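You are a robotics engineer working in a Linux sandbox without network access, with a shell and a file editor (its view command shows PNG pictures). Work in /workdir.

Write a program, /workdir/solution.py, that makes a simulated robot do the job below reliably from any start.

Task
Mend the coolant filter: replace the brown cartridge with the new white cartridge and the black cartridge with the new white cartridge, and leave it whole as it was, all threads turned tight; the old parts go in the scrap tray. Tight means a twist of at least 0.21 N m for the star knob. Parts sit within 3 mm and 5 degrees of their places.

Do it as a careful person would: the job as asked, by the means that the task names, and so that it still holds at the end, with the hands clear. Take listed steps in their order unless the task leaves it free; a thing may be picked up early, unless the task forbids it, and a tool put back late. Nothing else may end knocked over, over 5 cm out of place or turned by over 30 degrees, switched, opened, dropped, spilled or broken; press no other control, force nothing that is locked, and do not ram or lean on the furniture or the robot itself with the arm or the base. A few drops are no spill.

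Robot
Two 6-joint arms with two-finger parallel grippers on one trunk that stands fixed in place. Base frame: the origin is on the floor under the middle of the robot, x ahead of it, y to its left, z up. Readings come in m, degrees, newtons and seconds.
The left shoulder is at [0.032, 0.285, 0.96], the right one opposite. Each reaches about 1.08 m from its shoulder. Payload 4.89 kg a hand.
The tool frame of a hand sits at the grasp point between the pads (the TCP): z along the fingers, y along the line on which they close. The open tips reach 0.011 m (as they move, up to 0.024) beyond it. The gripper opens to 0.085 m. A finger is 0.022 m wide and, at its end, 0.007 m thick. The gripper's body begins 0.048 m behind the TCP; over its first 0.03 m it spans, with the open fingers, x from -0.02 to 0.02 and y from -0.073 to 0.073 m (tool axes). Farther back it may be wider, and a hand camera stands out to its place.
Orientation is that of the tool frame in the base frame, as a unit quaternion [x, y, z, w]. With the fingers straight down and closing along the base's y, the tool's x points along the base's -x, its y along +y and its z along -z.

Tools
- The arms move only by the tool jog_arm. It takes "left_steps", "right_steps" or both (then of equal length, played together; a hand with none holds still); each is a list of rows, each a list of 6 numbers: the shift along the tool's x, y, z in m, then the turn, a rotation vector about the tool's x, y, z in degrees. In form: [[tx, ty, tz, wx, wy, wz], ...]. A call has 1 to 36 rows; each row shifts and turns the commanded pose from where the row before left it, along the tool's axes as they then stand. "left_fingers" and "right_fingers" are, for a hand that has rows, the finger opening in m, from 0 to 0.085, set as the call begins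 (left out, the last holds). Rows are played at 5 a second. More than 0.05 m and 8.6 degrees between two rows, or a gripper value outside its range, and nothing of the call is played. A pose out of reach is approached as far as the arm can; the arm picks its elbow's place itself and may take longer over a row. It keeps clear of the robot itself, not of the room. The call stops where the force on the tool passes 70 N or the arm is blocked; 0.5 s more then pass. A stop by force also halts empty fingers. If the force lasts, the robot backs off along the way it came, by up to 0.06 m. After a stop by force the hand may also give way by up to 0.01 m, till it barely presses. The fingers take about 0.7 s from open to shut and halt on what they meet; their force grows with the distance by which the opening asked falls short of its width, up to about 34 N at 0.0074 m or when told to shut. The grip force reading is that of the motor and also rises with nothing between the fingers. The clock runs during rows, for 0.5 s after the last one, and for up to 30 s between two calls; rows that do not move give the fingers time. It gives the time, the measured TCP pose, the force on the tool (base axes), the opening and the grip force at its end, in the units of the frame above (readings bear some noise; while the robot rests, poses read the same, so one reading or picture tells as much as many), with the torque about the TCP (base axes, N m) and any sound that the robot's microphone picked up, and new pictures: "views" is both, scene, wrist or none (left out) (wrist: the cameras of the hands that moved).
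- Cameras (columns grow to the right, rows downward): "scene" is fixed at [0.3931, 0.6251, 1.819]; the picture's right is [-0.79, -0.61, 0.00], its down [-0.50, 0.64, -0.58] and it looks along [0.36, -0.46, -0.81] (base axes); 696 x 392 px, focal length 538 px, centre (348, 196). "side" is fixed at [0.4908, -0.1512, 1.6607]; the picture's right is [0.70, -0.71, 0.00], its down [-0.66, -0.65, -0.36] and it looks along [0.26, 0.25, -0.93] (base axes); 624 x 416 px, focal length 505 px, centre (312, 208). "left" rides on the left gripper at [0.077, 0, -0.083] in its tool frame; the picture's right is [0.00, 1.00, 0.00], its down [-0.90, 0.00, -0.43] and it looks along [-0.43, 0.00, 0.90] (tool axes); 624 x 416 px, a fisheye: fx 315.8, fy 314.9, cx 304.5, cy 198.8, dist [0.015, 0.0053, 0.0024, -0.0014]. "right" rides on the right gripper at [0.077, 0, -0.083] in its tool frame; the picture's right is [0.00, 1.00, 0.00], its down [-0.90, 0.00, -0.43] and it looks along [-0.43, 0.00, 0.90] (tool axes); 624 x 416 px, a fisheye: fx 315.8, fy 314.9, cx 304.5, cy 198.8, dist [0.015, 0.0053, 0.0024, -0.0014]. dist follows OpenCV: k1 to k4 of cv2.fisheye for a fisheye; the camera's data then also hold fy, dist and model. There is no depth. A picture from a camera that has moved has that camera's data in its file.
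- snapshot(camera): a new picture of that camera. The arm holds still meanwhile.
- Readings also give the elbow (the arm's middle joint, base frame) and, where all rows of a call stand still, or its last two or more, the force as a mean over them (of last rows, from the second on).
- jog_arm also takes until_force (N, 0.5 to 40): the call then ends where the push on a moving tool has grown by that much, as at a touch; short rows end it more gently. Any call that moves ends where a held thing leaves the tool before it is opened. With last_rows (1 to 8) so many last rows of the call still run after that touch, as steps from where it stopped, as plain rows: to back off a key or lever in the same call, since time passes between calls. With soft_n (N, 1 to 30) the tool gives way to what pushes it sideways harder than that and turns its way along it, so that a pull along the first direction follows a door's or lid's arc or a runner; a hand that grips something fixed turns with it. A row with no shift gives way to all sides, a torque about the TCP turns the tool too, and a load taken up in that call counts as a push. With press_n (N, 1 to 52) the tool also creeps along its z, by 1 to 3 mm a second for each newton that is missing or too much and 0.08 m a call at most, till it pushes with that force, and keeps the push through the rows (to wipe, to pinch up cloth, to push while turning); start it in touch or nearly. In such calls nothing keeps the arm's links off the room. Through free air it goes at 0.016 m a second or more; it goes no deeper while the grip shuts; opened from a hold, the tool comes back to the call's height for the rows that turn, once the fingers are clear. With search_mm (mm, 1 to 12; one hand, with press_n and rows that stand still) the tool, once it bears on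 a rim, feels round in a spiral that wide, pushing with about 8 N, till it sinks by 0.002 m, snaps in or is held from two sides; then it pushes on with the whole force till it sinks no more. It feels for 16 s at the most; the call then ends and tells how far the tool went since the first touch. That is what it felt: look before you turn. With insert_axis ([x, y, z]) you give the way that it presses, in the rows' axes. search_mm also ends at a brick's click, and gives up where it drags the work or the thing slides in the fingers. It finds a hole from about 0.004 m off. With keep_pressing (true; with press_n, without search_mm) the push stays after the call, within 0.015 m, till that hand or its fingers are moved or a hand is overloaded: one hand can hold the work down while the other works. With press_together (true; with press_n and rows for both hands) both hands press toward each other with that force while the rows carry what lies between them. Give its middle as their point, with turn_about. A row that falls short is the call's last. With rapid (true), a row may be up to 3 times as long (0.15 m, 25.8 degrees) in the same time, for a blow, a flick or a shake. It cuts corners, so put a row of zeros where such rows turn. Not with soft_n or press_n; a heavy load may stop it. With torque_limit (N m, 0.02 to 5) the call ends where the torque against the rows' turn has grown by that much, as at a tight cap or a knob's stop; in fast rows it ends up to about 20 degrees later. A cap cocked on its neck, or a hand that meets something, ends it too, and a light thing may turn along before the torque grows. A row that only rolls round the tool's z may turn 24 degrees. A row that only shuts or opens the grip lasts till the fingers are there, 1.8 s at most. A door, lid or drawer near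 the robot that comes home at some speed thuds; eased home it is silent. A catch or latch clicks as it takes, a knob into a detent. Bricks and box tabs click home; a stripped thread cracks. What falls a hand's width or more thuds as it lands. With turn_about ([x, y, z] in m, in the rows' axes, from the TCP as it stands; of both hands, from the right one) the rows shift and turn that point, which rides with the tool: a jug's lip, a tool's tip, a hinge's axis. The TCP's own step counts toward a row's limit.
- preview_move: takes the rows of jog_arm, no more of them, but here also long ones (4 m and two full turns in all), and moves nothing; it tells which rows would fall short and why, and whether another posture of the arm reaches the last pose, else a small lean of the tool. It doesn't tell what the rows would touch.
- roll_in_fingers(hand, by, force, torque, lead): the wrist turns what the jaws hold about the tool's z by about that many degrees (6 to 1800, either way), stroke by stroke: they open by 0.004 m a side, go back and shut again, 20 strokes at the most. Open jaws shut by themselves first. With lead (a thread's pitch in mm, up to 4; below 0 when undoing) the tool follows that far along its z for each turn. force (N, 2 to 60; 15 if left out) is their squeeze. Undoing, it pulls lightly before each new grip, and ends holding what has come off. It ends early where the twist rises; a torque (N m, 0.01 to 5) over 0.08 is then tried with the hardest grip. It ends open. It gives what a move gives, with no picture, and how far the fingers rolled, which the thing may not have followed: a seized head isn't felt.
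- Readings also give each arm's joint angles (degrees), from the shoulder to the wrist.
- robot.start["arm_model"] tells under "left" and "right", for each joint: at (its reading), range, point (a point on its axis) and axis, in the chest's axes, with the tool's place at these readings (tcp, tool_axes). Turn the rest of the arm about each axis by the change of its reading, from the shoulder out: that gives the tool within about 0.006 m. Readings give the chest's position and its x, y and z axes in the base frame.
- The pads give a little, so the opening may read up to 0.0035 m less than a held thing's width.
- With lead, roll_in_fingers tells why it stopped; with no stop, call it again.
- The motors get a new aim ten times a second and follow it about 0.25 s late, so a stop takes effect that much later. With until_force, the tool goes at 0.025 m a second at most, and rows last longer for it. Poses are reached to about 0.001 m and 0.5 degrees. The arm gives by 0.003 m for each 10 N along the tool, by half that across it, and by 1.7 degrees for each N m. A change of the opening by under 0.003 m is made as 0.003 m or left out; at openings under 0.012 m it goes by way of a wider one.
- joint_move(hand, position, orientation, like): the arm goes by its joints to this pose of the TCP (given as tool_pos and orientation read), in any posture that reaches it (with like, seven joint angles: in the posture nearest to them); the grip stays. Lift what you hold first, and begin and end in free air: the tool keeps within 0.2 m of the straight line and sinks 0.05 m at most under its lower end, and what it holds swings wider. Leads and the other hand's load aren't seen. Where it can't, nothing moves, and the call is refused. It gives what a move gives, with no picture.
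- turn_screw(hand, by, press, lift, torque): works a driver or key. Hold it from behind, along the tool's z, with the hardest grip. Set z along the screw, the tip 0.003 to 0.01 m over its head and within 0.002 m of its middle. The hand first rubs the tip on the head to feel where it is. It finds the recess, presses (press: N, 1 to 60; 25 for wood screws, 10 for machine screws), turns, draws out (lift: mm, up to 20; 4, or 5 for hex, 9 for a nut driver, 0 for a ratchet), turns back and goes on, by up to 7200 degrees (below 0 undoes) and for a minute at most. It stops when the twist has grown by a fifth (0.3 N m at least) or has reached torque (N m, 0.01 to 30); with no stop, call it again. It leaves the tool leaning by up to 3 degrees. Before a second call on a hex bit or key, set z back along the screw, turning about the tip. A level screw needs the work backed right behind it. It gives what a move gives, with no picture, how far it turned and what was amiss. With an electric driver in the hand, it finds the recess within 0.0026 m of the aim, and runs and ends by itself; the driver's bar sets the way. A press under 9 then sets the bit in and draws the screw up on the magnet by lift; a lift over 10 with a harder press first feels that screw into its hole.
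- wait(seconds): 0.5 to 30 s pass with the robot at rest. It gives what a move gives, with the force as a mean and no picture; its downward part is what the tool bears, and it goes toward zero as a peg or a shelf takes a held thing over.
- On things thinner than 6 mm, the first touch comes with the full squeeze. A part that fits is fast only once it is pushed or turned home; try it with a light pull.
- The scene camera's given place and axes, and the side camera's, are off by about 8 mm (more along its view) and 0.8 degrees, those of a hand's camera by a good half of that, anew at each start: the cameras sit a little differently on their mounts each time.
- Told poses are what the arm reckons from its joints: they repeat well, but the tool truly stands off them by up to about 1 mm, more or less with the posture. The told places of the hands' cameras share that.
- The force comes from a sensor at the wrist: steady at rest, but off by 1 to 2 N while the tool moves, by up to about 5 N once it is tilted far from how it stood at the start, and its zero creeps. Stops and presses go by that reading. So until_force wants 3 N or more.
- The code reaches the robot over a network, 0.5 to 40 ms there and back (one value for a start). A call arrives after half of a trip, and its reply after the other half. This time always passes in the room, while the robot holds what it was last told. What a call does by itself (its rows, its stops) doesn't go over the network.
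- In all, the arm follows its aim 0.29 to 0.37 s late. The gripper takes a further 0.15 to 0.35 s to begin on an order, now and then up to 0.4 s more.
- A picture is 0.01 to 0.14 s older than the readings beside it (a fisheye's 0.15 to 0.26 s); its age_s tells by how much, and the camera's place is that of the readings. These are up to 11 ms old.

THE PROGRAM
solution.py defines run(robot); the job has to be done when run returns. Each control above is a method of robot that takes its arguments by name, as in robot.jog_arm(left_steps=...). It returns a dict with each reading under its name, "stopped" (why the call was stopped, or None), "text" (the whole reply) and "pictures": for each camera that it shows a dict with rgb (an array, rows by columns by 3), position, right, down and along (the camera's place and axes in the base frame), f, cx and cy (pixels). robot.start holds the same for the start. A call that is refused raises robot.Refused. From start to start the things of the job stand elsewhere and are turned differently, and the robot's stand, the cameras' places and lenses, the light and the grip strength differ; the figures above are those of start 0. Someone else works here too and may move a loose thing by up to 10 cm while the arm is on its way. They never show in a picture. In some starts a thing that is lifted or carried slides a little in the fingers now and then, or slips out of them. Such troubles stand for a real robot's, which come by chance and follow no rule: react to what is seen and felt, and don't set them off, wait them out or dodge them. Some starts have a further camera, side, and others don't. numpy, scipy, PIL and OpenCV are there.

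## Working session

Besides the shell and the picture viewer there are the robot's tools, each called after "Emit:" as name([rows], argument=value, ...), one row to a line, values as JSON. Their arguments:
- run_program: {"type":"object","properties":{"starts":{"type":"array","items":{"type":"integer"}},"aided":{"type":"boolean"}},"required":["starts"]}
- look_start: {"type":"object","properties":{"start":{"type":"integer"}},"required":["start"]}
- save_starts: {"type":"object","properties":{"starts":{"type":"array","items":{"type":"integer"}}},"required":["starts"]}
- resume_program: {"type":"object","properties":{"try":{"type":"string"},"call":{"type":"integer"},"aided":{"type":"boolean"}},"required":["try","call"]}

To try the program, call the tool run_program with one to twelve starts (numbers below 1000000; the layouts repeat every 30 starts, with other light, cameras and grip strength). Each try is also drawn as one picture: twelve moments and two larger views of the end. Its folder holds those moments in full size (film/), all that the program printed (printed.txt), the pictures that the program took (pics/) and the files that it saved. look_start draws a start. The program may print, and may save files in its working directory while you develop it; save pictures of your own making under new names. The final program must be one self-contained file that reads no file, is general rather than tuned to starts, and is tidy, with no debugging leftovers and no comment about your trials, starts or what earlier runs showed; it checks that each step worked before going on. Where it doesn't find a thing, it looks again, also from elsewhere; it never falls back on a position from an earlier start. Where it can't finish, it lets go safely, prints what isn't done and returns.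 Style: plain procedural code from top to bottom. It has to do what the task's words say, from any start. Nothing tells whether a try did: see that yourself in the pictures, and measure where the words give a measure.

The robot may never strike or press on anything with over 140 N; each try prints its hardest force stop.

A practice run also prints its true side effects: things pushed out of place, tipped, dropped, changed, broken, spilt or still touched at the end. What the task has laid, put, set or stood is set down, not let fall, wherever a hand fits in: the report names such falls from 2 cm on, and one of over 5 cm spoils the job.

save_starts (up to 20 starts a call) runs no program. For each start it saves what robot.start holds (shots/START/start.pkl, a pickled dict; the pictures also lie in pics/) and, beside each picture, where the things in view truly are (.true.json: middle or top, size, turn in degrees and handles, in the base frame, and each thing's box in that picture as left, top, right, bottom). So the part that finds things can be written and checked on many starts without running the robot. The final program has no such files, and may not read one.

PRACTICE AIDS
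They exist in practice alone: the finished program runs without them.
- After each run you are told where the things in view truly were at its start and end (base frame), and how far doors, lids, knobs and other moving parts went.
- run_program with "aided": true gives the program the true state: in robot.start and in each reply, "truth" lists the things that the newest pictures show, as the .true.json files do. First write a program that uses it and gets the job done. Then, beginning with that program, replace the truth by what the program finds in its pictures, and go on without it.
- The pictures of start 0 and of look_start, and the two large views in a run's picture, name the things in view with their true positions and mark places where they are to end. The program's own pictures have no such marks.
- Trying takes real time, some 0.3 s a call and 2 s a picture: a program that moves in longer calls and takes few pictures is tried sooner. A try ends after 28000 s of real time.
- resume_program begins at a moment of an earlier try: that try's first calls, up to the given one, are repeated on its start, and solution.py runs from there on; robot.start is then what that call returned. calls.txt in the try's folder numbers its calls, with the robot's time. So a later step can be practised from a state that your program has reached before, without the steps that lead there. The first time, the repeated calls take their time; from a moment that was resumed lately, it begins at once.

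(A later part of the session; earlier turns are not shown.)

```bash
cd /workdir && ls runs/014_start0 | head -50 && cut -c1-210 runs/014_start0/log.txt | head -230
```

```text
calls.txt
film
film.png
log.txt
pics
printed.txt
solution.py
v001.pkl
v002.pkl
v003.pkl
v004.pkl
v005.pkl
v006.pkl
v007.pkl
v008.pkl
v009.pkl
v010.pkl
v011.pkl
v012.pkl
v013.pkl
v014.pkl
v015.pkl
v016.pkl
v017.pkl
v018.pkl
v019.pkl
v020.pkl
v021.pkl
v022.pkl
v023.pkl
v024.pkl
v025.pkl
v026.pkl
v027.pkl
v028.pkl
v029.pkl
v030.pkl
v031.pkl
v032.pkl
v033.pkl
v034.pkl
v035.pkl
v036.pkl
v037.pkl
v038.pkl
   0.0 c0  > survey (housing,tray,stand)
   2.9 c2 .  best_fit housing <114282> = (0.5513,[0.8016 0.0158 0.7395 y116.4 t0.0])  q 0.55 0.25 0.18 0.19 cpu5.9
   2.9 c2 .  best_fit tray <114282> = (0.2522,[0.7720 -0.1798 0.7494 y15.9 t0.0])  q 0.25 0.00 0.00 0.24 cpu1.4
   2.9 c2 .  best_fit stand <114282> = (0.7482,[0.7767 0.2410 0.7393 y147.8 t0.0])  q 0.75 0.75 0.30 0.33 cpu3.0
  22.7 c5 .  best_fit tray <114282> = (0.6817,[0.7583 -0.2061 0.7257 y0.5 t0.0])  q 0.68 0.31 0.47 0.47 cpu1.5
  22.7 c5  > calibrate right
  38.1 c11  < calibrate = (v3,v4,v5)  q 0.71 0.47 0.67 cpu1.5
  38.1 c11   confirm tray (v3,v4,v5) = True [0.7577 -0.2071 0.7388 y0.4 t0.0] ERR [-0.3 -0.1 -1.2] Ty-89.0 Tt0 q 0.55 cpu0.2
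  38.1 c11  > calibrate left
  58.6 c18  < calibrate = (v6,v7,v8)  q 0.67 0.55 0.58 cpu1.7
  58.6 c18   confirm stand (v6,v7,v8) = True [0.7757 0.2408 0.7403 y147.3 t0.0] ERR [-0.3 -0.2  0.3] Ty-122.0 Tt0 q 0.67 cpu0.2
  58.6 c18  > unscrew first knob
  58.6 c18 . > take first knob r:0.0277:[0.0000 -0.0000 0.0396 y-60.0 t180.0]
  68.0 c21 ..  confirm housing (v9) = True [0.7981 0.0155 0.7391 y116.1 t0.0] ERR [-0.9 -0.5 -0.9] Ty-64.0 Tt0 q 0.59 cpu0.2
  68.0 c21 ..  confirm first knob (v9) = True [0.8300 -0.0494 0.8311 y116.1 t0.0] ERR [-1.  -0.4 -1.4] Ty-64.0 Tt0 q 0.59 cpu0.0
  70.9 c23 .. r 6 {'until_force': 6} [0.8304 -0.0497 0.8705 y56.5 t179.7] F [-0.1, -0.9, -0.7] Tz 0.03 w 0.0465 
  73.2 c24 . < take = True [0.8300 -0.0494 0.8311 y116.1 t0.0] ERR [-1.  -0.4 -1.4] Ty-64.0 Tt0 q 0.59 cpu0.4
  74.2 c25 .  pull right = -1.0700  q cpu0.0
  80.0 c28 .  pull right = 5.6300  q cpu0.0
  86.5 c31 .  pull right = 0.6500  q cpu0.0
  92.8 c34 .  pull right = 4.5200  q cpu0.0
  99.3 c37 .  pull right = 0.2000  q cpu0.0
 105.5 c40 .  pull right = 7.1700  q cpu0.0
 111.7 c43 .  pull right = -0.2100  q cpu0.0
 118.2 c46 .  pull right = 5.0500  q cpu0.0
 124.4 c49 .  pull right = 0.5200  q cpu0.0
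 130.7 c52 .  pull right = 6.9100  q cpu0.0
 136.8 c55 .  pull right = 1.0600  q cpu0.0
 143.2 c58 .  pull right = 5.1400  q cpu0.0
 149.3 c61 .  pull right = 0.0100  q cpu0.0
 155.8 c64 .  pull right = 5.6500  q cpu0.0
 162.0 c67 .  pull right = 0.7900  q cpu0.0
 168.9 c70 .  pull right = 1.7300  q cpu0.0
 171.5 c72 . r 6 {'until_force': 6} [0.8307 -0.0501 0.8930 y-13.6 t179.8] F [-1.0, -1.1, -0.5] Tz 0.01 w 0.0276 
 171.5 c72 . > put_on_table first knob r:0.0277:[0.0000 -0.0000 0.0396 y-60.0 t180.0]
 171.5 c72 ..  plan first knob <3296> = (r:0.0277:[0.0000 -0.0000 0.0396 y-60.0 t180.0],[0.7309 -0.0901 0.7400 y-60.0 t0.0])  q cpu0.1
 171.5 c72 .. > carry first knob r:0.0277:[0.0000 -0.0000 0.0396 y-60.0 t180.0] None  75 0.0200
 171.5 c72 ...  plan first knob <3296> = (r:0.0277:[0.0000 -0.0000 0.0396 y-60.0 t180.0],[0.7309 -0.0901 0.7400 y-60.0 t0.0])  q cpu0.1
 177.8 c74 ...  grip_as_seen first knob r:0.0277:[0.0000 -0.0000 0.0396 y-60.0 t180.0] = r:0.0277:[0.0001 0.0010 0.0408 y-60.0 t179.7] [0.7298 -0.0916 0.7589 y-59.7 t0.3] ERR [-1.3  0.4 -0.6] Ty60.0 Tt0 q 0.51 
 177.8 c74 .. < carry = (r:0.0277:[0.0001 0.0010 0.0408 y-60.0 t179.7],[0.7309 -0.0901 0.7400 y-60.0 t0.0]) [0.7298 -0.0916 0.7589 y-59.7 t0.3] ERR [-1.3  0.4 -0.6] Ty60.0 Tt0 q 0.51 0.45 0.18 0.19 cpu0.2
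 177.8 c74 .. > set_down first knob r:0.0277:[0.0001 0.0010 0.0408 y-60.0 t179.7] [0.7309 -0.0901 0.7400 y-60.0 t0.0]
 183.9 c80 ... r 9 {'until_force': 4} [0.7316 -0.0904 0.7803 y-120.2 t179.7] F [-0.2, -0.6, 0.2] Tz 0.02 w 0.0276 stopped in row 7 (right hand): the force on the tool changed by as much as was asked; the comman
 183.9 c80 ...  lower right 0.0220 = 0.0096  q cpu0.0
 186.1 c82  > unscrew second knob
 186.1 c82 . > take second knob l:0.0277:[0.0000 -0.0000 0.0396 y-60.0 t180.0]
 194.6 c85 ..  confirm housing (v11) = True [0.7989 0.0148 0.7396 y116.0 t0.0] ERR [-0.1 -1.2 -0.4] Ty-64.0 Tt0 q 0.62 cpu0.2
 194.6 c85 ..  confirm second knob (v11) = True [0.7676 0.0798 0.8317 y116.0 t0.0] ERR [ 0.6 -0.2 -0.8] Ty-64.0 Tt0 q 0.59 cpu0.0
 198.3 c88 .. l 5 {'until_force': 6} [0.7683 0.0797 0.8722 y55.7 t179.6] F [-0.1, -0.5, 0.5] Tz 0.02 w 0.0465 
 199.5 c89 . < take = True [0.7676 0.0798 0.8317 y116.0 t0.0] ERR [ 0.6 -0.2 -0.8] Ty-64.0 Tt0 q 0.59 cpu0.4
 200.5 c90 .  pull left = -1.6200  q cpu0.0
 206.1 c93 .  pull left = 4.8800  q cpu0.0
 212.7 c96 .  pull left = -0.0900  q cpu0.0
 219.2 c99 .  pull left = 11.0500  q cpu0.0
 225.5 c102 .  pull left = -0.0100  q cpu0.0
 231.7 c105 .  pull left = 9.0300  q cpu0.0
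 238.8 c108 .  pull left = 0.0200  q cpu0.0
 245.0 c111 .  pull left = 8.2400  q cpu0.0
 251.2 c114 .  pull left = -0.1000  q cpu0.0
 257.6 c117 .  pull left = 9.0300  q cpu0.0
 264.6 c120 .  pull left = 0.2200  q cpu0.0
 271.0 c123 .  pull left = 8.6400  q cpu0.0
 277.2 c126 .  pull left = -0.0000  q cpu0.0
 283.5 c129 .  pull left = 8.0500  q cpu0.0
 289.5 c132 .  pull left = -0.0000  q cpu0.0
 295.8 c135 .  pull left = 0.2200  q cpu0.0
 298.5 c137 . l 6 {'until_force': 6} [0.7686 0.0800 0.8942 y-46.0 t179.7] F [0.0, -0.6, -0.6] Tz 0.0 w 0.0276 
 298.5 c137 . > put_on_table second knob l:0.0277:[0.0000 -0.0000 0.0396 y-60.0 t180.0]
 298.5 c137 ..  plan second knob <3142> = (l:0.0277:[0.0000 -0.0000 0.0396 y-60.0 t180.0],[0.6888 0.1400 0.7400 y-90.0 t0.0])  q cpu0.1
 298.5 c137 .. > carry second knob l:0.0277:[0.0000 -0.0000 0.0396 y-60.0 t180.0] None  75 0.0200
 298.5 c137 ...  plan second knob <3142> = (l:0.0277:[0.0000 -0.0000 0.0396 y-60.0 t180.0],[0.6888 0.1400 0.7400 y-90.0 t0.0])  q cpu0.1
 304.9 c139 ...  grip_as_seen second knob l:0.0277:[0.0000 -0.0000 0.0396 y-60.0 t180.0] = l:0.0277:[-0.0011 -0.0000 0.0408 y-60.1 t179.5] [0.6890 0.1385 0.7586 y-89.8 t0.7] ERR [-1.1 -0.6  0.1] Ty30.0 Tt0 q 0.
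 304.9 c139 .. < carry = (l:0.0277:[-0.0011 -0.0000 0.0408 y-60.1 t179.5],[0.6888 0.1400 0.7400 y-90.0 t0.0]) [0.6890 0.1385 0.7586 y-89.8 t0.7] ERR [-1.1 -0.6  0.1] Ty30.0 Tt0 q 0.57 0.56 0.19 0.21 cpu0.4
 304.9 c139 .. > set_down second knob l:0.0277:[-0.0011 -0.0000 0.0408 y-60.1 t179.5] [0.6888 0.1400 0.7400 y-90.0 t0.0]
 307.6 c141 ... l 9 {'until_force': 4} [0.6893 0.1413 0.7812 y-149.9 t179.1] F [0.3, -0.3, 0.8] Tz 0.02 w 0.0276 stopped in row 6 (left hand): the force on the tool changed by as much as was asked; the commande
 307.6 c141 ...  lower left 0.0220 = 0.0105  q cpu0.0
 309.9 c143  > put_on_table lid
 309.9 c143 .  plan lid <10> = (l:0.058:[0.0000 -0.0000 0.0205 y-0.0 t180.0],[0.6589 -0.0252 0.7400 y90.0 t0.0])  q cpu0.0
 309.9 c143 .  plan lid <10> = (l:0.058:[0.0000 -0.0000 0.0205 y-0.0 t180.0],[0.6589 -0.0252 0.7400 y90.0 t0.0])  q cpu0.0
 309.9 c143 . > take lid l:0.058:[0.0000 -0.0000 0.0205 y-0.0 t180.0]
 316.6 c145 ..  confirm housing (v13) = True [0.7995 0.0152 0.7399 y116.1 t0.0] ERR [ 0.5  0.2 -0.1] Ty-64.0 Tt0 q 0.64 cpu0.2
 316.6 c145 ..  confirm lid (v13) = True [0.7996 0.0150 0.8217 y116.1 t0.0] ERR [ 0.6  0.  -0.3] Ty-64.0 Tt0 q 0.63 cpu0.1
 320.2 c148 .. l 5 {'until_force': 6} [0.7995 0.0149 0.8425 y116.0 t179.7] F [0.2, -0.4, 0.2] Tz 0.03 w 0.0783 
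 322.1 c149 . < take = True [0.7996 0.0150 0.8217 y116.1 t0.0] ERR [ 0.6  0.  -0.3] Ty-64.0 Tt0 q 0.63 cpu0.5
 322.1 c149 . > carry lid l:0.058:[0.0000 -0.0000 0.0205 y-0.0 t180.0] None  75 0.0200
 322.1 c149 ..  plan lid <10> = (l:0.058:[0.0000 -0.0000 0.0205 y-0.0 t180.0],[0.6596 -0.0250 0.7400 y90.0 t0.0])  q cpu0.0
 327.6 c151 ..  grip_as_seen lid l:0.058:[0.0000 -0.0000 0.0205 y-0.0 t180.0] = l:0.058:[0.0005 0.0003 0.0260 y0.4 t179.6] [0.6596 -0.0260 0.7553 y89.8 t0.6] ERR [ 0.8 -0.9 -0.7] Ty-90.0 Tt0 q 0.43 0.56 0.55 0.
 327.6 c151 . < carry = (l:0.058:[0.0005 0.0003 0.0260 y0.4 t179.6],[0.6596 -0.0250 0.7400 y90.0 t0.0]) [0.6596 -0.0260 0.7553 y89.8 t0.6] ERR [ 0.8 -0.9 -0.7] Ty-90.0 Tt0 q 0.43 0.56 0.55 0.25 cpu0.4
 327.6 c151 . > set_down lid l:0.058:[0.0005 0.0003 0.0260 y0.4 t179.6] [0.6596 -0.0250 0.7400 y90.0 t0.0]
 330.5 c153 .. l 9 {'until_force': 4} [0.6595 -0.0245 0.7654 y90.1 t179.7] F [0.5, -0.2, -1.8] Tz -0.01 w 0.0579 stopped in row 6 (left hand): the force on the tool changed by as much as was asked; the commande
 330.5 c153 ..  lower left 0.0220 = 0.0098  q cpu0.0
 336.9 c157   confirm housing (v15) = True [0.7994 0.0152 0.7396 y116.1 t0.0] ERR [ 0.4  0.2 -0.4] Ty-64.0 Tt0 q 0.58 cpu0.1
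 336.9 c157  > scrap brown cartridge
 336.9 c157 .  plan brown cartridge <216> = (r:0.016:[0.0000 0.0000 0.0902 y60.0 t180.0],[0.7126 -0.1874 0.7448 y105.4 t0.0])  q cpu0.3
 336.9 c157 . > take brown cartridge r:0.016:[0.0000 0.0000 0.0902 y60.0 t180.0]
 344.8 c160 ..  confirm housing (v16) = True [0.7987 0.0155 0.7402 y116.1 t0.0] ERR [-0.3  0.5  0.2] Ty-64.0 Tt0 q 0.57 cpu0.1
 344.8 c160 ..  confirm brown cartridge (v16) = True [0.7844 0.0444 0.7577 y116.1 t0.0] ERR [-0.6  0.4 -0.3] Ty-64.0 Tt0 q 0.61 cpu0.1
 347.7 c162 .. r 5 {'until_force': 6} [0.7844 0.0445 0.8479 y176.4 t179.7] F [-0.3, -0.9, -0.4] Tz 0.0 w 0.0405 
 349.1 c163 . < take = True [0.7844 0.0444 0.7577 y116.1 t0.0] ERR [-0.6  0.4 -0.3] Ty-64.0 Tt0 q 0.61 cpu0.4
 349.1 c163 . > carry brown cartridge r:0.016:[0.0000 0.0000 0.0902 y60.0 t180.0] tray  35 0.0450
 349.1 c163 ..  plan brown cartridge <216> = (r:0.016:[0.0000 0.0000 0.0902 y60.0 t180.0],[0.7126 -0.1874 0.7448 y105.4 t0.0])  q cpu0.0
 354.3 c165 ..  grip_as_seen brown cartridge r:0.016:[0.0000 0.0000 0.0902 y60.0 t180.0] = r:0.016:[-0.0001 0.0000 0.0903 y60.0 t179.8] [0.7124 -0.1874 0.7896 y105.4 t0.1] ERR [-0.7  0.6 -0.4] Ty-75.0 Tt0 q 0.4
 354.3 c165 ..  confirm tray (v17) = True [0.7562 -0.2068 0.7400 y0.7 t0.0] ERR [-1.8  0.2 -0. ] Ty-89.0 Tt0 q 0.44 cpu0.1
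 354.3 c165 . < carry = (r:0.016:[-0.0001 0.0000 0.0903 y60.0 t179.8],[0.7110 -0.1874 0.7460 y105.7 t0.0]) [0.7124 -0.1874 0.7896 y105.4 t0.1] ERR [-0.7  0.6 -0.4] Ty-75.0 Tt0 q 0.44 cpu0.4
 354.3 c165 . > set_down brown cartridge r:0.016:[-0.0001 0.0000 0.0903 y60.0 t179.8] [0.7110 -0.1874 0.7460 y105.7 t0.0]
 357.3 c167 .. r 9 {'until_force': 4} [0.7111 -0.1878 0.8365 y165.4 t179.7] F [-1.0, -0.6, 1.2] Tz 0.02 w 0.0159 stopped in row 6 (right hand): the force on the tool changed by as much as was asked; the command
 357.3 c167 ..  lower right 0.0220 = 0.0097  q cpu0.0
 360.6 c170 .  confirm brown cartridge (v18) = True [0.7107 -0.1876 0.7456 y105.7 t0.0] ERR [-0.3  0.4 -0.4] Ty-75.0 Tt0 q 0.67 cpu0.1
 360.6 c170  > fit first white cartridge [0.0320 0.0000 0.0180 y0.0 t0.0] range(0, 360, 15) 0.0640 35
 360.6 c170 .  plan first white cartridge <24> = (l:0.016:[0.0000 0.0000 0.0902 y30.0 t180.0],[0.7847 0.0443 0.7582 y131.1 t0.0])  q cpu0.1
 360.6 c170 . > take first white cartridge l:0.016:[0.0000 0.0000 0.0902 y30.0 t180.0]
 366.8 c173 ..  confirm first white cartridge (v19) = True [0.8073 0.2202 0.7470 y147.6 t0.0] ERR [-0.7 -0.8 -0. ] Ty-122.0 Tt0 q 0.67 cpu0.1
 372.2 c178 .. l 6 {'until_force': 6} [0.8073 0.2202 0.8370 y177.6 t179.8] F [-0.2, -0.7, 0.5] Tz 0.01 w 0.0405 
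 373.4 c179 . < take = True [0.8073 0.2202 0.7470 y147.6 t0.0] ERR [-0.7 -0.8 -0. ] Ty-122.0 Tt0 q 0.67 cpu0.3
 373.4 c179 . > carry first white cartridge l:0.016:[0.0000 0.0000 0.0902 y30.0 t180.0] housing  35 0.0790
 373.4 c179 ..  plan first white cartridge <24> = (l:0.016:[0.0000 0.0000 0.0902 y30.0 t180.0],[0.7847 0.0443 0.7582 y131.1 t0.0])  q cpu0.0
 378.1 c181 ..  grip_as_seen first white cartridge l:0.016:[0.0000 0.0000 0.0902 y30.0 t180.0] = l:0.016:[0.0005 -0.0009 0.0896 y30.0 t179.6] [0.7839 0.0435 0.8388 y131.4 t0.2] ERR [-0.2 -0.6 -0.2] Ty-138.0 Tt0
 378.1 c181 ..  confirm housing (v20) = True [0.7992 0.0151 0.7400 y116.1 t0.0] ERR [ 0.2  0.1 -0. ] Ty-64.0 Tt0 q 0.61 cpu0.2
 378.1 c181 . < carry = (l:0.016:[0.0005 -0.0009 0.0896 y30.0 t179.6],[0.7851 0.0439 0.7580 y131.1 t0.0]) [0.7839 0.0435 0.8388 y131.4 t0.2] ERR [-0.2 -0.6 -0.2] Ty-138.0 Tt0 q 0.61 cpu0.6
 378.1 c181 . > insert first white cartridge l:0.016:[0.0005 -0.0009 0.0896 y30.0 t179.6] [0.7851 0.0439 0.7580 y131.1 t0.0] 0.0640
 383.9 c183 .. l 19 {'until_force': 4} [0.7853 0.0445 0.8478 y160.8 t179.4] F [0.5, -0.5, 1.0] Tz 0.02 w 0.0159 stopped in row 19 (left hand): the force on the tool changed by as much as was asked; the commande
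 383.9 c183 ..  lower left 0.0739 = 0.0042  q cpu0.0
 383.9 c183 . < insert = True [0.7839 0.0435 0.8388 y131.4 t0.2] ERR [-0.2 -0.6 -0.2] Ty-138.0 Tt0 q cpu0.0
 386.3 c185 . > is_seated first white cartridge [0.0320 0.0000 0.0180 y0.0 t0.0] left
 387.2 c186 ..  confirm housing (v21) = True [0.7996 0.0150 0.7399 y116.1 t0.0] ERR [ 0.6 -0.  -0.1] Ty-64.0 Tt0 q 0.60 cpu0.1
 387.2 c186 . < is_seated = True [0.7856 0.0436 0.7563 y131.1 t0.2] ERR [ 0.7 -0.6 -1.7] Ty-139.0 Tt0 q 0.60 0.40 cpu0.2
 387.2 c186  > scrap black cartridge
 387.2 c186 .  plan black cartridge <96> = (r:0.016:[0.0000 0.0000 0.0902 y60.0 t180.0],[0.8010 -0.1863 0.7460 y105.7 t0.0])  q cpu0.1
 387.2 c186 . > take black cartridge r:0.016:[0.0000 0.0000 0.0902 y60.0 t180.0]
 396.3 c189 ..  confirm housing (v22) = True [0.7989 0.0158 0.7399 y116.0 t0.0] ERR [-0.1  0.8 -0.1] Ty-64.0 Tt0 q 0.56 cpu0.2
 396.3 c189 ..  confirm black cartridge (v22) = True [0.8123 -0.0130 0.7580 y116.1 t0.0] ERR [-0.7 -0.   0. ] Ty-64.0 Tt0 q 0.60 cpu0.1
 399.3 c191 .. r 5 {'until_force': 6} [0.8119 -0.0133 0.8479 y176.3 t179.7] F [-0.9, -0.8, -0.8] Tz 0.02 w 0.0396 
 400.7 c192 . < take = True [0.8123 -0.0130 0.7580 y116.1 t0.0] ERR [-0.7 -0.   0. ] Ty-64.0 Tt0 q 0.60 cpu0.4
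 400.7 c192 . > carry black cartridge r:0.016:[0.0000 0.0000 0.0902 y60.0 t180.0] tray  35 0.0450
 400.7 c192 ..  plan black cartridge <96> = (r:0.016:[0.0000 0.0000 0.0902 y60.0 t180.0],[0.8010 -0.1863 0.7460 y105.7 t0.0])  q cpu0.0
 405.6 c194 ..  grip_as_seen black cartridge r:0.016:[0.0000 0.0000 0.0902 y60.0 t180.0] = r:0.016:[0.0004 0.0009 0.0937 y60.0 t179.7] [0.8019 -0.1867 0.7881 y105.8 t0.3] ERR [-0.   0.5 -1.9] Ty-72.0 Tt0 q 0.38
 405.6 c194 ..  confirm tray (v23) = True [0.7569 -0.2067 0.7404 y0.7 t0.0] ERR [-1.1  0.3  0.4] Ty-89.0 Tt0 q 0.56 cpu0.1
 405.6 c194 . < carry = (r:0.016:[0.0004 0.0009 0.0937 y60.0 t179.7],[0.8016 -0.1862 0.7464 y105.7 t0.0]) [0.8019 -0.1867 0.7881 y105.8 t0.3] ERR [-0.   0.5 -1.9] Ty-72.0 Tt0 q 0.56 cpu0.3
 405.6 c194 . > set_down black cartridge r:0.016:[0.0004 0.0009 0.0937 y60.0 t179.7] [0.8016 -0.1862 0.7464 y105.7 t0.0]
 412.2 c200 .. r 9 {'until_force': 4} [0.8005 -0.1866 0.8389 y165.8 t179.8] F [-0.8, -1.2, 0.0] Tz 0.02 w 0.0156 stopped in row 7 (right hand): the force on the tool changed by as much as was asked; the command
 412.2 c200 ..  lower right 0.0220 = 0.0091  q cpu0.0
 415.5 c203 .  confirm black cartridge (v24) = True [0.8013 -0.1868 0.7458 y106.2 t0.0] ERR [-0.7  0.2 -0.2] Ty-72.0 Tt0 q 0.49 cpu0.1
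 415.5 c203  > fit second white cartridge [-0.0320 0.0000 0.0180 y0.0 t0.0] range(0, 360, 15) 0.0640 35
 415.5 c203 .  plan second white cartridge <24> = (l:0.016:[0.0000 0.0000 0.0902 y30.0 t180.0],[0.8129 -0.0130 0.7579 y131.0 t0.0])  q cpu0.1
 415.5 c203 . > take second white cartridge l:0.016:[0.0000 0.0000 0.0902 y30.0 t180.0]
 421.7 c206 ..  confirm second white cartridge (v25) = True [0.7432 0.2609 0.7470 y147.7 t0.0] ERR [ 0.2 -0.1  0. ] Ty-122.0 Tt0 q 0.67 cpu0.1
 424.7 c208 .. l 6 {'until_force': 6} [0.7433 0.2606 0.8377 y177.8 t179.9] F [0.4, -0.2, 1.0] Tz 0.03 w 0.0405 
 426.2 c209 . < take = True [0.7432 0.2609 0.7470 y147.7 t0.0] ERR [ 0.2 -0.1  0. ] Ty-122.0 Tt0 q 0.67 cpu0.3
 426.2 c209 . > carry second white cartridge l:0.016:[0.0000 0.0000 0.0902 y30.0 t180.0] housing  35 0.0790
 426.2 c209 ..  plan second white cartridge <24> = (l:0.016:[0.0000 0.0000 0.0902 y30.0 t180.0],[0.8129 -0.0130 0.7579 y131.0 t0.0])  q cpu0.0
 431.8 c211 ..  grip_as_seen second white cartridge l:0.016:[0.0000 0.0000 0.0902 y30.0 t180.0] = l:0.016:[0.0005 -0.0012 0.0902 y30.0 t179.5] [0.8119 -0.0138 0.8381 y130.7 t0.4] ERR [-0.3 -0.7  0.1] Ty-139.0 T
 431.8 c211 ..  confirm housing (v26) = True [0.7995 0.0148 0.7398 y116.0 t0.0] ERR [ 0.5 -0.2 -0.2] Ty-64.0 Tt0 q 0.62 cpu0.2
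 431.8 c211 . < carry = (l:0.016:[0.0005 -0.0012 0.0902 y30.0 t179.5],[0.8136 -0.0140 0.7578 y131.0 t0.0]) [0.8119 -0.0138 0.8381 y130.7 t0.4] ERR [-0.3 -0.7  0.1] Ty-139.0 Tt0 q 0.62 cpu0.5
 431.8 c211 . > insert second white cartridge l:0.016:[0.0005 -0.0012 0.0902 y30.0 t179.5] [0.8136 -0.0140 0.7578 y131.0 t0.0] 0.0640
 437.5 c213 .. l 19 {'until_force': 4} [0.8138 -0.0132 0.8484 y161.2 t179.7] F [0.5, -0.3, 0.7] Tz 0.0 w 0.0156 stopped in row 19 (left hand): the force on the tool changed by as much as was asked; the commande
 437.5 c213 ..  lower left 0.0736 = 0.0044  q cpu0.0
 437.5 c213 . < insert = True [0.8119 -0.0138 0.8381 y130.7 t0.4] ERR [-0.3 -0.7  0.1] Ty-139.0 Tt0 q cpu0.0
 439.8 c215 . > is_seated second white cartridge [-0.0320 0.0000 0.0180 y0.0 t0.0] left
 440.6 c216 ..  confirm housing (v27) = True [0.7996 0.0149 0.7398 y116.1 t0.0] ERR [ 0.6 -0.1 -0.2] Ty-64.0 Tt0 q 0.60 cpu0.2
 440.6 c216 . < is_seated = True [0.8140 -0.0139 0.7567 y131.1 t0.2] ERR [ 0.1 -0.8 -1.3] Ty-139.0 Tt0 q 0.60 0.65 cpu0.4
 440.6 c216  > fit lid [0.0000 0.0000 0.0820 y0.0 t0.0] (0,180) 0.0240 20
 440.6 c216 .  plan lid <2> = (l:0.058:[0.0000 -0.0000 0.0205 y-0.0 t180.0],[0.7996 0.0149 0.8218 y116.1 t0.0])  q cpu0.0
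 440.6 c216 . > take lid l:0.058:[0.0000 -0.0000 0.0205 y-0.0 t180.0]
 445.0 c218 ..  confirm lid (v28) = True [0.6596 -0.0249 0.7393 y90.0 t0.0] ERR [-0.4 -0.9 -0.7] Ty-90.0 Tt0 q 0.62 cpu0.1
 451.4 c224 .. l 6 {'until_force': 6} [0.6596 -0.0249 0.7595 y89.8 t179.8] F [0.1, -0.2, -0.5] Tz 0.01 w 0.0783 
 453.4 c225 . < take = True [0.6596 -0.0249 0.7393 y90.0 t0.0] ERR [-0.4 -0.9 -0.7] Ty-90.0 Tt0 q 0.62 cpu0.3
 453.4 c225 . > carry lid l:0.058:[0.0000 -0.0000 0.0205 y-0.0 t180.0] housing  20 0.0390
 453.4 c225 ..  plan lid <2> = (l:0.058:[0.0000 -0.0000 0.0205 y-0.0 t180.0],[0.7996 0.0149 0.8218 y116.1 t0.0])  q cpu0.0
 457.3 c227 ..  grip_as_seen lid l:0.058:[0.0000 -0.0000 0.0205 y-0.0 t180.0] = l:0.058:[-0.0003 -0.0005 0.0194 y0.0 t179.9] [0.7980 0.0153 0.8626 y116.1 t0.1] ERR [ 0.  -0.7 -0.4] Ty-64.0 Tt0 q 0.58 0.37 0.29 
 457.3 c227 ..  best_fit housing <59634> = (0.1027,[0.8621 -0.0400 0.7398 y4.1 t0.0])  q 0.05 0.05 0.05 0.10 cpu2.7
 457.3 c227 ..  confirm housing (v29) = False [0.7996 0.0149 0.7398 y116.1 t0.0] ERR [ 0.6 -0.1 -0.2] Ty-64.0 Tt0 q 0.05 0.05 0.05 0.10 cpu4.1
 457.3 c227 .. > survey (housing) lid left
 465.2 c229 ...  best_fit housing <114282> = (0.3075,[0.7992 0.0140 0.7397 y116.1 t0.0])  q 0.31 0.17 0.14 0.13 cpu2.1
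 474.6 c231 ...  best_fit housing <114282> = (0.5036,[0.7999 0.0153 0.7385 y116.5 t0.0])  q 0.50 0.28 0.15 0.21 cpu2.1
 474.6 c231 . < carry = (l:0.058:[-0.0003 -0.0005 0.0194 y0.0 t179.9],[0.7999 0.0153 0.8220 y116.5 t0.0]) [0.7980 0.0153 0.8626 y116.1 t0.1] ERR [  16.   197.3 -142.4] Ty-32.0 Tt16 q 0.50 0.28 0.15 0.21 cpu14.6
 474.6 c231 . > insert lid l:0.058:[-0.0003 -0.0005 0.0194 y0.0 t179.9] [0.7999 0.0153 0.8220 y116.5 t0.0] 0.0240
 486.8 c235 .. l 11 {'until_force': 4} [0.8001 0.0150 0.8476 y116.7 t179.6] F [-0.5, -0.4, -1.3] Tz -0.02 w 0.0579 stopped in row 9 (left hand): the force on the tool changed by as much as was asked; the comman
 486.8 c235 ..  lower left 0.0340 = 0.0102  q cpu0.0
 504.0 c236 .. l 3 {'press_n': 6, 'search_mm': 3} [0.7998 0.0138 0.8478 y115.8 t179.0] F [2.7, 2.0, -4.2] Tz 0.25 w 0.0579  the left tool went since the first touch: [-0.0003, -0.0011, 0.0004]
 505.1 c237 .. l 7 {'until_force': 4} [0.7999 0.0136 0.8469 y115.9 t178.9] F [1.5, 1.7, -2.9] Tz 0.07 w 0.0579 stopped in row 3 (left hand): the force on the tool changed by as much as was asked; the commanded 
 505.1 c237 ..  lower left 0.0104 = 0.0095  q cpu0.0
 519.0 c238 .. l 3 {'press_n': 6, 'search_mm': 3} [0.8001 0.0149 0.8460 y116.2 t178.2] F [-0.1, -1.0, -0.9] Tz 0.01 w 0.0579 stopped in row 3 (left hand): it sank and bears again, or is held from two sides; the
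 520.1 c239 .. l 7 {'until_force': 4} [0.7999 0.0150 0.8460 y116.2 t178.2] F [-0.2, -0.4, -0.7] Tz 0.02 w 0.0579 stopped in row 3 (left hand): the force on the tool changed by as much as was asked; the commande
 520.1 c239 ..  lower left 0.0086 = 0.0086  q cpu0.0
 525.1 c240 .. l 3 {'press_n': 6, 'search_mm': 3} [0.7985 0.0151 0.8462 y116.2 t178.4] F [0.9, -1.3, -1.4] Tz 0.01 w 0.0579 stopped in row 3 (left hand): it sank and bears again, or is held from two sides; the 
 525.1 c240 . < insert = False [0.7980 0.0153 0.8626 y116.1 t0.1] ERR [  16.   197.3 -142.4] Ty-32.0 Tt16 q cpu0.1
 527.4 c242 . > is_seated lid [0.0000 0.0000 0.0820 y0.0 t0.0] left
 528.2 c243 ..  confirm housing (v32) = True [0.7981 0.0150 0.7397 y116.3 t0.0] ERR [ 0.1  0.  -0.3] Ty-64.0 Tt0 q 0.62 cpu0.2
 528.2 c243 . < is_seated = True [0.7980 0.0152 0.8215 y116.3 t0.2] ERR [ 0.  -0.8 -0.5] Ty-64.0 Tt0 q 0.62 0.62 cpu0.4
 528.2 c243  > screw_on first knob [-0.0720 0.0000 0.0920 y0.0 t0.0]
 528.2 c243 .  plan first knob <24> = (r:0.0277:[-0.0000 -0.0000 0.0396 y-120.0 t180.0],[0.8300 -0.0495 0.8317 y-63.7 t0.0])  q cpu0.1
 528.2 c243 . > take first knob r:0.0277:[-0.0000 -0.0000 0.0396 y-120.0 t180.0]
 535.8 c246 ..  confirm first knob (v33) = True [0.7307 -0.0906 0.7397 y-60.6 t0.0] ERR [-1.3  0.4  0.2] Ty60.0 Tt0 q 0.57 cpu0.0
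 538.6 c248 .. r 5 {'until_force': 6} [0.7308 -0.0906 0.7797 y179.3 t179.6] F [0.1, -0.2, -0.1] Tz 0.02 w 0.0456 
 540.0 c249 . < take = True [0.7307 -0.0906 0.7397 y-60.6 t0.0] ERR [-1.3  0.4  0.2] Ty60.0 Tt0 q 0.57 cpu0.2
 540.0 c249 . > carry first knob r:0.0277:[-0.0000 -0.0000 0.0396 y-120.0 t180.0] housing  3 0.0290
 540.0 c249 ..  plan first knob <24> = (r:0.0277:[-0.0000 -0.0000 0.0396 y-120.0 t180.0],[0.8300 -0.0495 0.8317 y-63.7 t0.0])  q cpu0.0
 543.9 c251 ..  grip_as_seen first knob r:0.0277:[-0.0000 -0.0000 0.0396 y-120.0 t180.0] = r:0.0277:[0.0006 0.0001 0.0398 y-119.9 t179.9] [0.8298 -0.0491 0.8598 y-63.8 t0.1] ERR [-0.1 -0.1 -0.7] Ty57.0 Tt1 q 0.
 543.9 c251 ..  confirm housing (v34) = True [0.7976 0.0162 0.7394 y116.3 t0.0] ERR [-0.4  1.2 -0.6] Ty-64.0 Tt0 q 0.55 cpu0.3
 543.9 c251 . < carry = (r:0.0277:[0.0006 0.0001 0.0398 y-119.9 t179.9],[0.8294 -0.0483 0.8314 y-63.7 t0.0]) [0.8298 -0.0491 0.8598 y-63.8 t0.1] ERR [-0.1 -0.1 -0.7] Ty57.0 Tt1 q 0.55 cpu0.5
 545.4 c252 .  pull right = 0.8300  q cpu0.0
 545.4 c252 . > insert first knob r:0.0277:[0.0006 0.0001 0.0398 y-119.9 t179.9] [0.8294 -0.0483 0.8384 y-63.7 t0.0] 0.0070
 548.0 c254 .. r 8 {'until_force': 4} [0.8295 -0.0490 0.8795 y176.3 t179.9] F [-0.3, -1.3, 0.3] Tz 0.01 w 0.0276 stopped in row 7 (right hand): the force on the tool changed by as much as was asked; the command
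 548.0 c254 ..  lower right 0.0178 = 0.0053  q cpu0.0
 548.0 c254 . < insert = True [0.8298 -0.0491 0.8598 y-63.8 t0.1] ERR [-0.1 -0.1 -0.7] Ty57.0 Tt1 q cpu0.0
 553.9 c256 . r 13 {'press_n': 3} [0.8296 -0.0493 0.8771 y47.4 t180.0] F [0.6, -2.3, 2.1] Tz 0.03 w 0.03 
 562.8 c258 . r 17 {'torque_limit': 0.12} [0.8294 -0.0495 0.8749 y46.5 t180.0] F [1.8, -2.0, 1.8] Tz 0.04 w 0.03 
 571.7 c260 . r 17 {'torque_limit': 0.12} [0.8295 -0.0496 0.8734 y46.7 t179.8] F [-2.2, -4.4, -0.1] Tz 0.04 w 0.0297 
 581.0 c262 . r 17 {'torque_limit': 0.12} [0.8293 -0.0495 0.8725 y46.4 t179.9] F [-1.3, -5.2, -0.3] Tz 0.04 w 0.0297 
 590.6 c264 . r 17 {'torque_limit': 0.12} [0.8296 -0.0495 0.8711 y46.7 t179.8] F [1.2, -3.6, 1.4] Tz 0.03 w 0.0291 
 599.5 c266 . r 17 {'torque_limit': 0.12} [0.8299 -0.0494 0.8701 y46.4 t179.8] F [1.3, -1.2, 2.6] Tz 0.02 w 0.0276 
 608.4 c268 . r 17 {'torque_limit': 0.12} [0.8296 -0.0496 0.8684 y46.7 t179.9] F [-2.5, -5.8, 2.3] Tz 0.04 w 0.0276 
 615.9 c270 . r 17 {'torque_limit': 0.12} [0.8298 -0.0489 0.8677 y-88.4 t179.7] F [-0.6, 0.4, -0.9] Tz -0.18 w 0.0276 stopped in row 9 (right hand): the torque grew by the amount asked; the commanded pose is no
 615.9 c270 . > tighten right
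 616.7 c271 . < tighten = 0.3600  q cpu0.0
 619.2 c273 . > is_seated first knob [-0.0720 0.0000 0.0920 y0.0 t0.0] right
 620.0 c274 ..  confirm housing (v35) = True [0.7969 0.0165 0.7389 y116.3 t0.0] ERR [-1.1  1.5 -1.1] Ty-64.0 Tt0 q 0.49 cpu0.2
 620.0 c274 . < is_seated = True [0.8291 -0.0485 0.8304 y24.9 t0.4] ERR [-0.8  0.4 -2.1] Ty25.0 Tt0 q 0.49 0.59 cpu0.4
 620.0 c274  > screw_on second knob [0.0720 0.0000 0.0920 y0.0 t0.0]
 620.0 c274 .  plan second knob <24> = (l:0.0277:[-0.0000 -0.0000 0.0396 y-120.0 t180.0],[0.7650 0.0810 0.8309 y-93.7 t0.0])  q cpu0.1
 620.0 c274 . > take second knob l:0.0277:[-0.0000 -0.0000 0.0396 y-120.0 t180.0]
 627.3 c277 ..  confirm second knob (v36) = True [0.6894 0.1404 0.7399 y-90.1 t0.0] ERR [-0.6 -0.6  0.4] Ty30.0 Tt0 q 0.57 cpu0.1
 630.4 c279 .. l 6 {'until_force': 6} [0.6895 0.1406 0.7799 y150.1 t179.8] F [0.1, -0.3, 0.4] Tz 0.01 w 0.0459 
 632.2 c280 . < take = True [0.6894 0.1404 0.7399 y-90.1 t0.0] ERR [-0.6 -0.6  0.4] Ty30.0 Tt0 q 0.57 cpu0.3
 632.2 c280 . > carry second knob l:0.0277:[-0.0000 -0.0000 0.0396 y-120.0 t180.0] housing  3 0.0290
 632.2 c280 ..  plan second knob <24> = (l:0.0277:[-0.0000 -0.0000 0.0396 y-120.0 t180.0],[0.7650 0.0810 0.8309 y-93.7 t0.0])  q cpu0.0
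 635.8 c282 ..  grip_as_seen second knob l:0.0277:[-0.0000 -0.0000 0.0396 y-120.0 t180.0] = l:0.0277:[-0.0006 0.0007 0.0401 y-120.0 t179.8] [0.7647 0.0806 0.8590 y-93.7 t0.3] ERR [-0.3 -0.4 -0.5] Ty26.0 Tt0 q 0
 635.8 c282 ..  confirm housing (v37) = True [0.7981 0.0149 0.7389 y116.2 t0.0] ERR [ 0.1 -0.1 -1.1] Ty-64.0 Tt0 q 0.57 cpu0.1
 635.8 c282 . < carry = (l:0.0277:[-0.0006 0.0007 0.0401 y-120.0 t179.8],[0.7663 0.0795 0.8309 y-93.8 t0.0]) [0.7647 0.0806 0.8590 y-93.7 t0.3] ERR [-0.3 -0.4 -0.5] Ty26.0 Tt0 q 0.57 cpu0.4
 637.1 c283 .  pull left = 0.0600  q cpu0.0
 637.1 c283 . > insert second knob l:0.0277:[-0.0006 0.0007 0.0401 y-120.0 t179.8] [0.7663 0.0795 0.8379 y-93.8 t0.0] 0.0070
```

```bash
cd /workdir && cut -c1-200 runs/014_start0/log.txt | tail -n +231; echo ------; cut -c1-190 runs/014_start3/log.txt | grep -v 'pull\|plan \|confirm housing' | sed -n '1,200p' | grep -n 'insert\|press\|search\|torque\|tighten\|is_seated\|survey\|find\|slip\|lower\|False' | head -90
```

```text
 639.8 c285 .. l 8 {'until_force': 4} [0.7667 0.0802 0.8799 y146.3 t179.6] F [0.7, -0.3, 1.1] Tz 0.02 w 0.0276 stopped in row 7 (left hand): the force on the tool changed by as much as was asked; the 
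 639.8 c285 ..  lower left 0.0164 = 0.0058  q cpu0.0
 639.8 c285 . < insert = True [0.7647 0.0806 0.8590 y-93.7 t0.3] ERR [-0.3 -0.4 -0.5] Ty26.0 Tt0 q cpu0.0
 645.6 c287 . l 13 {'press_n': 3} [0.7670 0.0804 0.8777 y14.0 t179.7] F [0.5, 2.3, 1.9] Tz 0.02 w 0.0303 
 654.7 c289 . l 17 {'torque_limit': 0.12} [0.7671 0.0806 0.8760 y14.0 t179.7] F [-0.4, 2.4, 0.5] Tz 0.02 w 0.0303 
 663.3 c291 . l 17 {'torque_limit': 0.12} [0.7671 0.0805 0.8751 y14.1 t179.7] F [0.1, 3.1, 3.0] Tz 0.02 w 0.03 
 673.0 c293 . l 17 {'torque_limit': 0.12} [0.7673 0.0805 0.8732 y13.8 t179.6] F [0.9, 2.3, 0.7] Tz 0.03 w 0.03 
 682.3 c295 . l 17 {'torque_limit': 0.12} [0.7669 0.0806 0.8721 y13.9 t179.7] F [-1.8, 2.4, 1.4] Tz 0.03 w 0.0291 
 691.7 c297 . l 17 {'torque_limit': 0.12} [0.7674 0.0805 0.8710 y14.1 t179.9] F [-0.1, 2.4, 2.6] Tz 0.04 w 0.0276 
 700.6 c299 . l 17 {'torque_limit': 0.12} [0.7667 0.0802 0.8694 y13.7 t179.8] F [-3.5, 1.1, 0.6] Tz 0.04 w 0.0276 
 708.1 c301 . l 17 {'torque_limit': 0.12} [0.7657 0.0793 0.8693 y-119.3 t179.6] F [-0.3, 0.0, 0.2] Tz -0.15 w 0.0276 stopped in row 9 (left hand): the torque grew by the amount asked; the commanded po
 708.1 c301 . > tighten left
 708.9 c302 . < tighten = 0.3600  q cpu0.0
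 711.2 c304 . > is_seated second knob [0.0720 0.0000 0.0920 y0.0 t0.0] left
 712.0 c305 ..  confirm housing (v38) = True [0.7981 0.0151 0.7390 y116.4 t0.0] ERR [ 0.1  0.1 -1. ] Ty-64.0 Tt0 q 0.60 cpu0.2
 712.0 c305 . < is_seated = True [0.7661 0.0793 0.8316 y-6.4 t0.3] ERR [ 0.1 -0.8 -0.9] Ty-6.0 Tt0 q 0.60 0.58 cpu0.4
------
1:   0.0 c0  > survey (housing,tray,stand)
23: 174.1 c74 ...  lower left 0.0220 = 0.0090  q cpu0.0
36: 301.4 c141 ...  lower left 0.0220 = 0.0087  q cpu0.0
47: 327.1 c155 ..  lower left 0.0220 = 0.0088  q cpu0.0
59: 359.9 c177 ..  lower right 0.0220 = 0.0128  q cpu0.0
69: 378.0 c188 . > insert first white cartridge l:0.016:[0.0004 0.0009 0.0895 y165.0 t179.5] [0.6847 0.0667 0.7578 y-3.8 t0.0] 0.0640
71: 383.7 c194 ..  lower left 0.0739 = 0.0663  q cpu0.0
72: 405.9 c195 .. l 3 {'press_n': 6, 'search_mm': 3} [0.6837 0.0686 0.8478 y164.8 t179.5] F [2.3, -1.8, 5.9] Tz -0.05 w 0.0156  the left tool went since the first touch: [-0.0009, 0.001, 0.0]
74: 407.2 c196 ..  lower left 0.0045 = 0.0045  q cpu0.0
75: 407.2 c196 . < insert = True [0.6833 0.0681 0.8379 y-4.2 t0.2] ERR [-0.8  0.  -0.1] Ty-95.0 Tt0 q cpu0.1
76: 409.4 c198 . > is_seated first white cartridge [0.0320 0.0000 0.0180 y0.0 t0.0] left
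77: 410.2 c199 . < is_seated = True [0.6847 0.0666 0.7564 y-3.9 t0.2] ERR [ 0.5 -0.4 -1.6] Ty-91.0 Tt0 q 0.60 0.68 cpu0.3
89: 435.9 c215 ..  lower right 0.0220 = 0.0134  q cpu0.0
99: 455.2 c226 . > insert second white cartridge l:0.016:[0.0009 0.0005 0.0902 y165.0 t179.5] [0.7377 0.0313 0.7582 y-3.7 t0.0] 0.0640
101: 464.1 c232 ..  lower left 0.0734 = 0.0046  q cpu0.0
102: 464.1 c232 . < insert = True [0.7373 0.0306 0.8368 y-3.6 t0.3] ERR [-0.9  0.6 -0.2] Ty-94.0 Tt0 q cpu0.0
103: 466.4 c234 . > is_seated second white cartridge [-0.0320 0.0000 0.0180 y0.0 t0.0] left
104: 467.2 c235 . < is_seated = True [0.7378 0.0309 0.7569 y-3.8 t0.2] ERR [-0.3 -0.2 -1.1] Ty-94.0 Tt0 q 0.57 0.66 cpu0.3
113: 479.9 c242 .. > survey (housing) lid left
119: 510.9 c250 . > insert lid l:0.058:[-0.0016 -0.0010 0.0200 y0.2 t179.8] [0.7113 0.0500 0.8220 y146.7 t0.0] 0.0240
121: 523.0 c256 ..  lower left 0.0338 = 0.0117  q cpu0.0
122: 529.6 c257 .. l 3 {'press_n': 6, 'search_mm': 3} [0.7137 0.0482 0.8414 y144.9 t179.4] F [-0.3, -0.3, -2.8] Tz 0.01 w 0.0584 stopped in row 3 (left hand): it sank and bears again, or is held
124: 531.0 c258 ..  lower left 0.0034 = 0.0034  q cpu0.0
125: 531.0 c258 . < insert = True [0.7094 0.0492 0.8611 y146.0 t0.1] ERR [  90.3  199.2 -148.9] Ty-36.0 Tt0 q cpu0.0
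126: 533.2 c260 . > is_seated lid [0.0000 0.0000 0.0820 y0.0 t0.0] left
127: 534.0 c261 . < is_seated = True [0.7117 0.0486 0.8216 y145.7 t0.4] ERR [ 0.6  0.5 -0.4] Ty-34.0 Tt0 q 0.61 0.65 cpu0.5
136: 556.1 c274 . > insert first knob r:0.0277:[0.0006 -0.0001 0.0399 y-120.1 t179.8] [0.7703 0.0087 0.8389 y-34.4 t0.0] 0.0070
138: 558.9 c276 ..  lower right 0.0173 = 0.0040  q cpu0.0
139: 558.9 c276 . < insert = True [0.7714 0.0084 0.8612 y-33.7 t0.3] ERR [-0.7  0.4 -1.3] Ty86.0 Tt0 q cpu0.0
140: 564.5 c278 . r 13 {'press_n': 3} [0.7704 0.0077 0.8774 y52.4 t179.9] F [-0.6, -2.1, 3.9] Tz 0.04 w 0.0316 
141: 573.8 c280 . r 17 {'torque_limit': 0.12} [0.7705 0.0077 0.8744 y51.4 t179.9] F [1.0, -2.8, -0.1] Tz 0.03 w 0.0316 
142: 583.0 c282 . r 17 {'torque_limit': 0.12} [0.7704 0.0079 0.8732 y51.7 t179.9] F [0.7, -2.8, -0.1] Tz 0.03 w 0.0316 
143: 592.8 c284 . r 17 {'torque_limit': 0.12} [0.7704 0.0076 0.8716 y51.7 t179.7] F [0.3, -2.6, 0.2] Tz 0.04 w 0.0316 
144: 603.4 c286 . r 17 {'torque_limit': 0.12} [0.7704 0.0078 0.8710 y51.6 t179.9] F [0.9, -3.2, 2.2] Tz 0.02 w 0.0316 
145: 613.5 c288 . r 17 {'torque_limit': 0.12} [0.7705 0.0078 0.8692 y51.4 t179.9] F [-0.2, -2.6, 0.2] Tz 0.04 w 0.0316 
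146: 622.5 c290 . r 17 {'torque_limit': 0.12} [0.7705 0.0079 0.8687 y51.6 t179.9] F [0.6, -2.7, 2.3] Tz 0.04 w 0.0316 
147: 629.7 c292 . r 17 {'torque_limit': 0.12} [0.7710 0.0075 0.8678 y-79.1 t179.8] F [1.0, -3.4, 0.8] Tz -0.09 w 0.0312 stopped in row 9 (right hand): the torque grew by the amount asked; the co
148: 629.7 c292 . > tighten right
149: 634.5 c298 . < tighten = 0.4300  q cpu0.0
150: 637.0 c300 . > is_seated first knob [-0.0720 0.0000 0.0920 y0.0 t0.0] right
151: 637.8 c301 . < is_seated = True [0.7700 0.0087 0.8312 y4.8 t0.2] ERR [-0.9  0.6 -1.3] Ty65.0 Tt0 q 0.56 0.52 cpu0.4
160: 654.4 c310 . > insert second knob l:0.0277:[0.0001 0.0009 0.0396 y179.9 t179.9] [0.6507 0.0889 0.8389 y-18.8 t0.0] 0.0070
162: 658.7 c314 ..  lower left 0.0173 = 0.0047  q cpu0.0
163: 658.7 c314 . < insert = True [0.6498 0.0873 0.8599 y-19.0 t0.2] ERR [-0.3  0.3 -0.6] Ty101.0 Tt0 q cpu0.0
164: 664.4 c316 . l 13 {'press_n': 3} [0.6511 0.0892 0.8772 y13.0 t179.7] F [0.5, -2.6, 2.8] Tz 0.02 w 0.032 
165: 674.2 c318 . l 17 {'torque_limit': 0.12} [0.6508 0.0891 0.8742 y11.9 t179.7] F [-1.4, -2.3, -0.4] Tz 0.01 w 0.0316 
166: 683.8 c320 . l 17 {'torque_limit': 0.12} [0.6510 0.0892 0.8730 y12.3 t179.8] F [1.5, -3.0, -0.7] Tz 0.02 w 0.0316 
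167: 692.6 c322 . l 17 {'torque_limit': 0.12} [0.6510 0.0891 0.8717 y12.2 t179.8] F [1.5, -3.5, -0.2] Tz 0.04 w 0.0316 
168: 701.3 c324 . l 17 {'torque_limit': 0.12} [0.6515 0.0887 0.8706 y81.2 t179.7] F [0.7, -0.3, -0.5] Tz -0.04 w 0.0316 stopped in row 16 (left hand): the torque grew by the amount asked; the co
169: 701.3 c324 . > tighten left
170: 709.4 c334 . < tighten = 0.0200  q cpu0.0
171: 711.6 c336 . > is_seated second knob [0.0720 0.0000 0.0920 y0.0 t0.0] left
172: 718.1 c339 .. > find second knob
177: 746.2 c349 . < is_seated = True [0.6511 0.0890 0.8337 y154.1 t1.1] ERR [-0.2 -0.2 -0.9] Ty34.0 Tt0 q 0.62 0.61 0.41 cpu9.2
185: 760.3 c360 .. > survey (housing) second knob left
```

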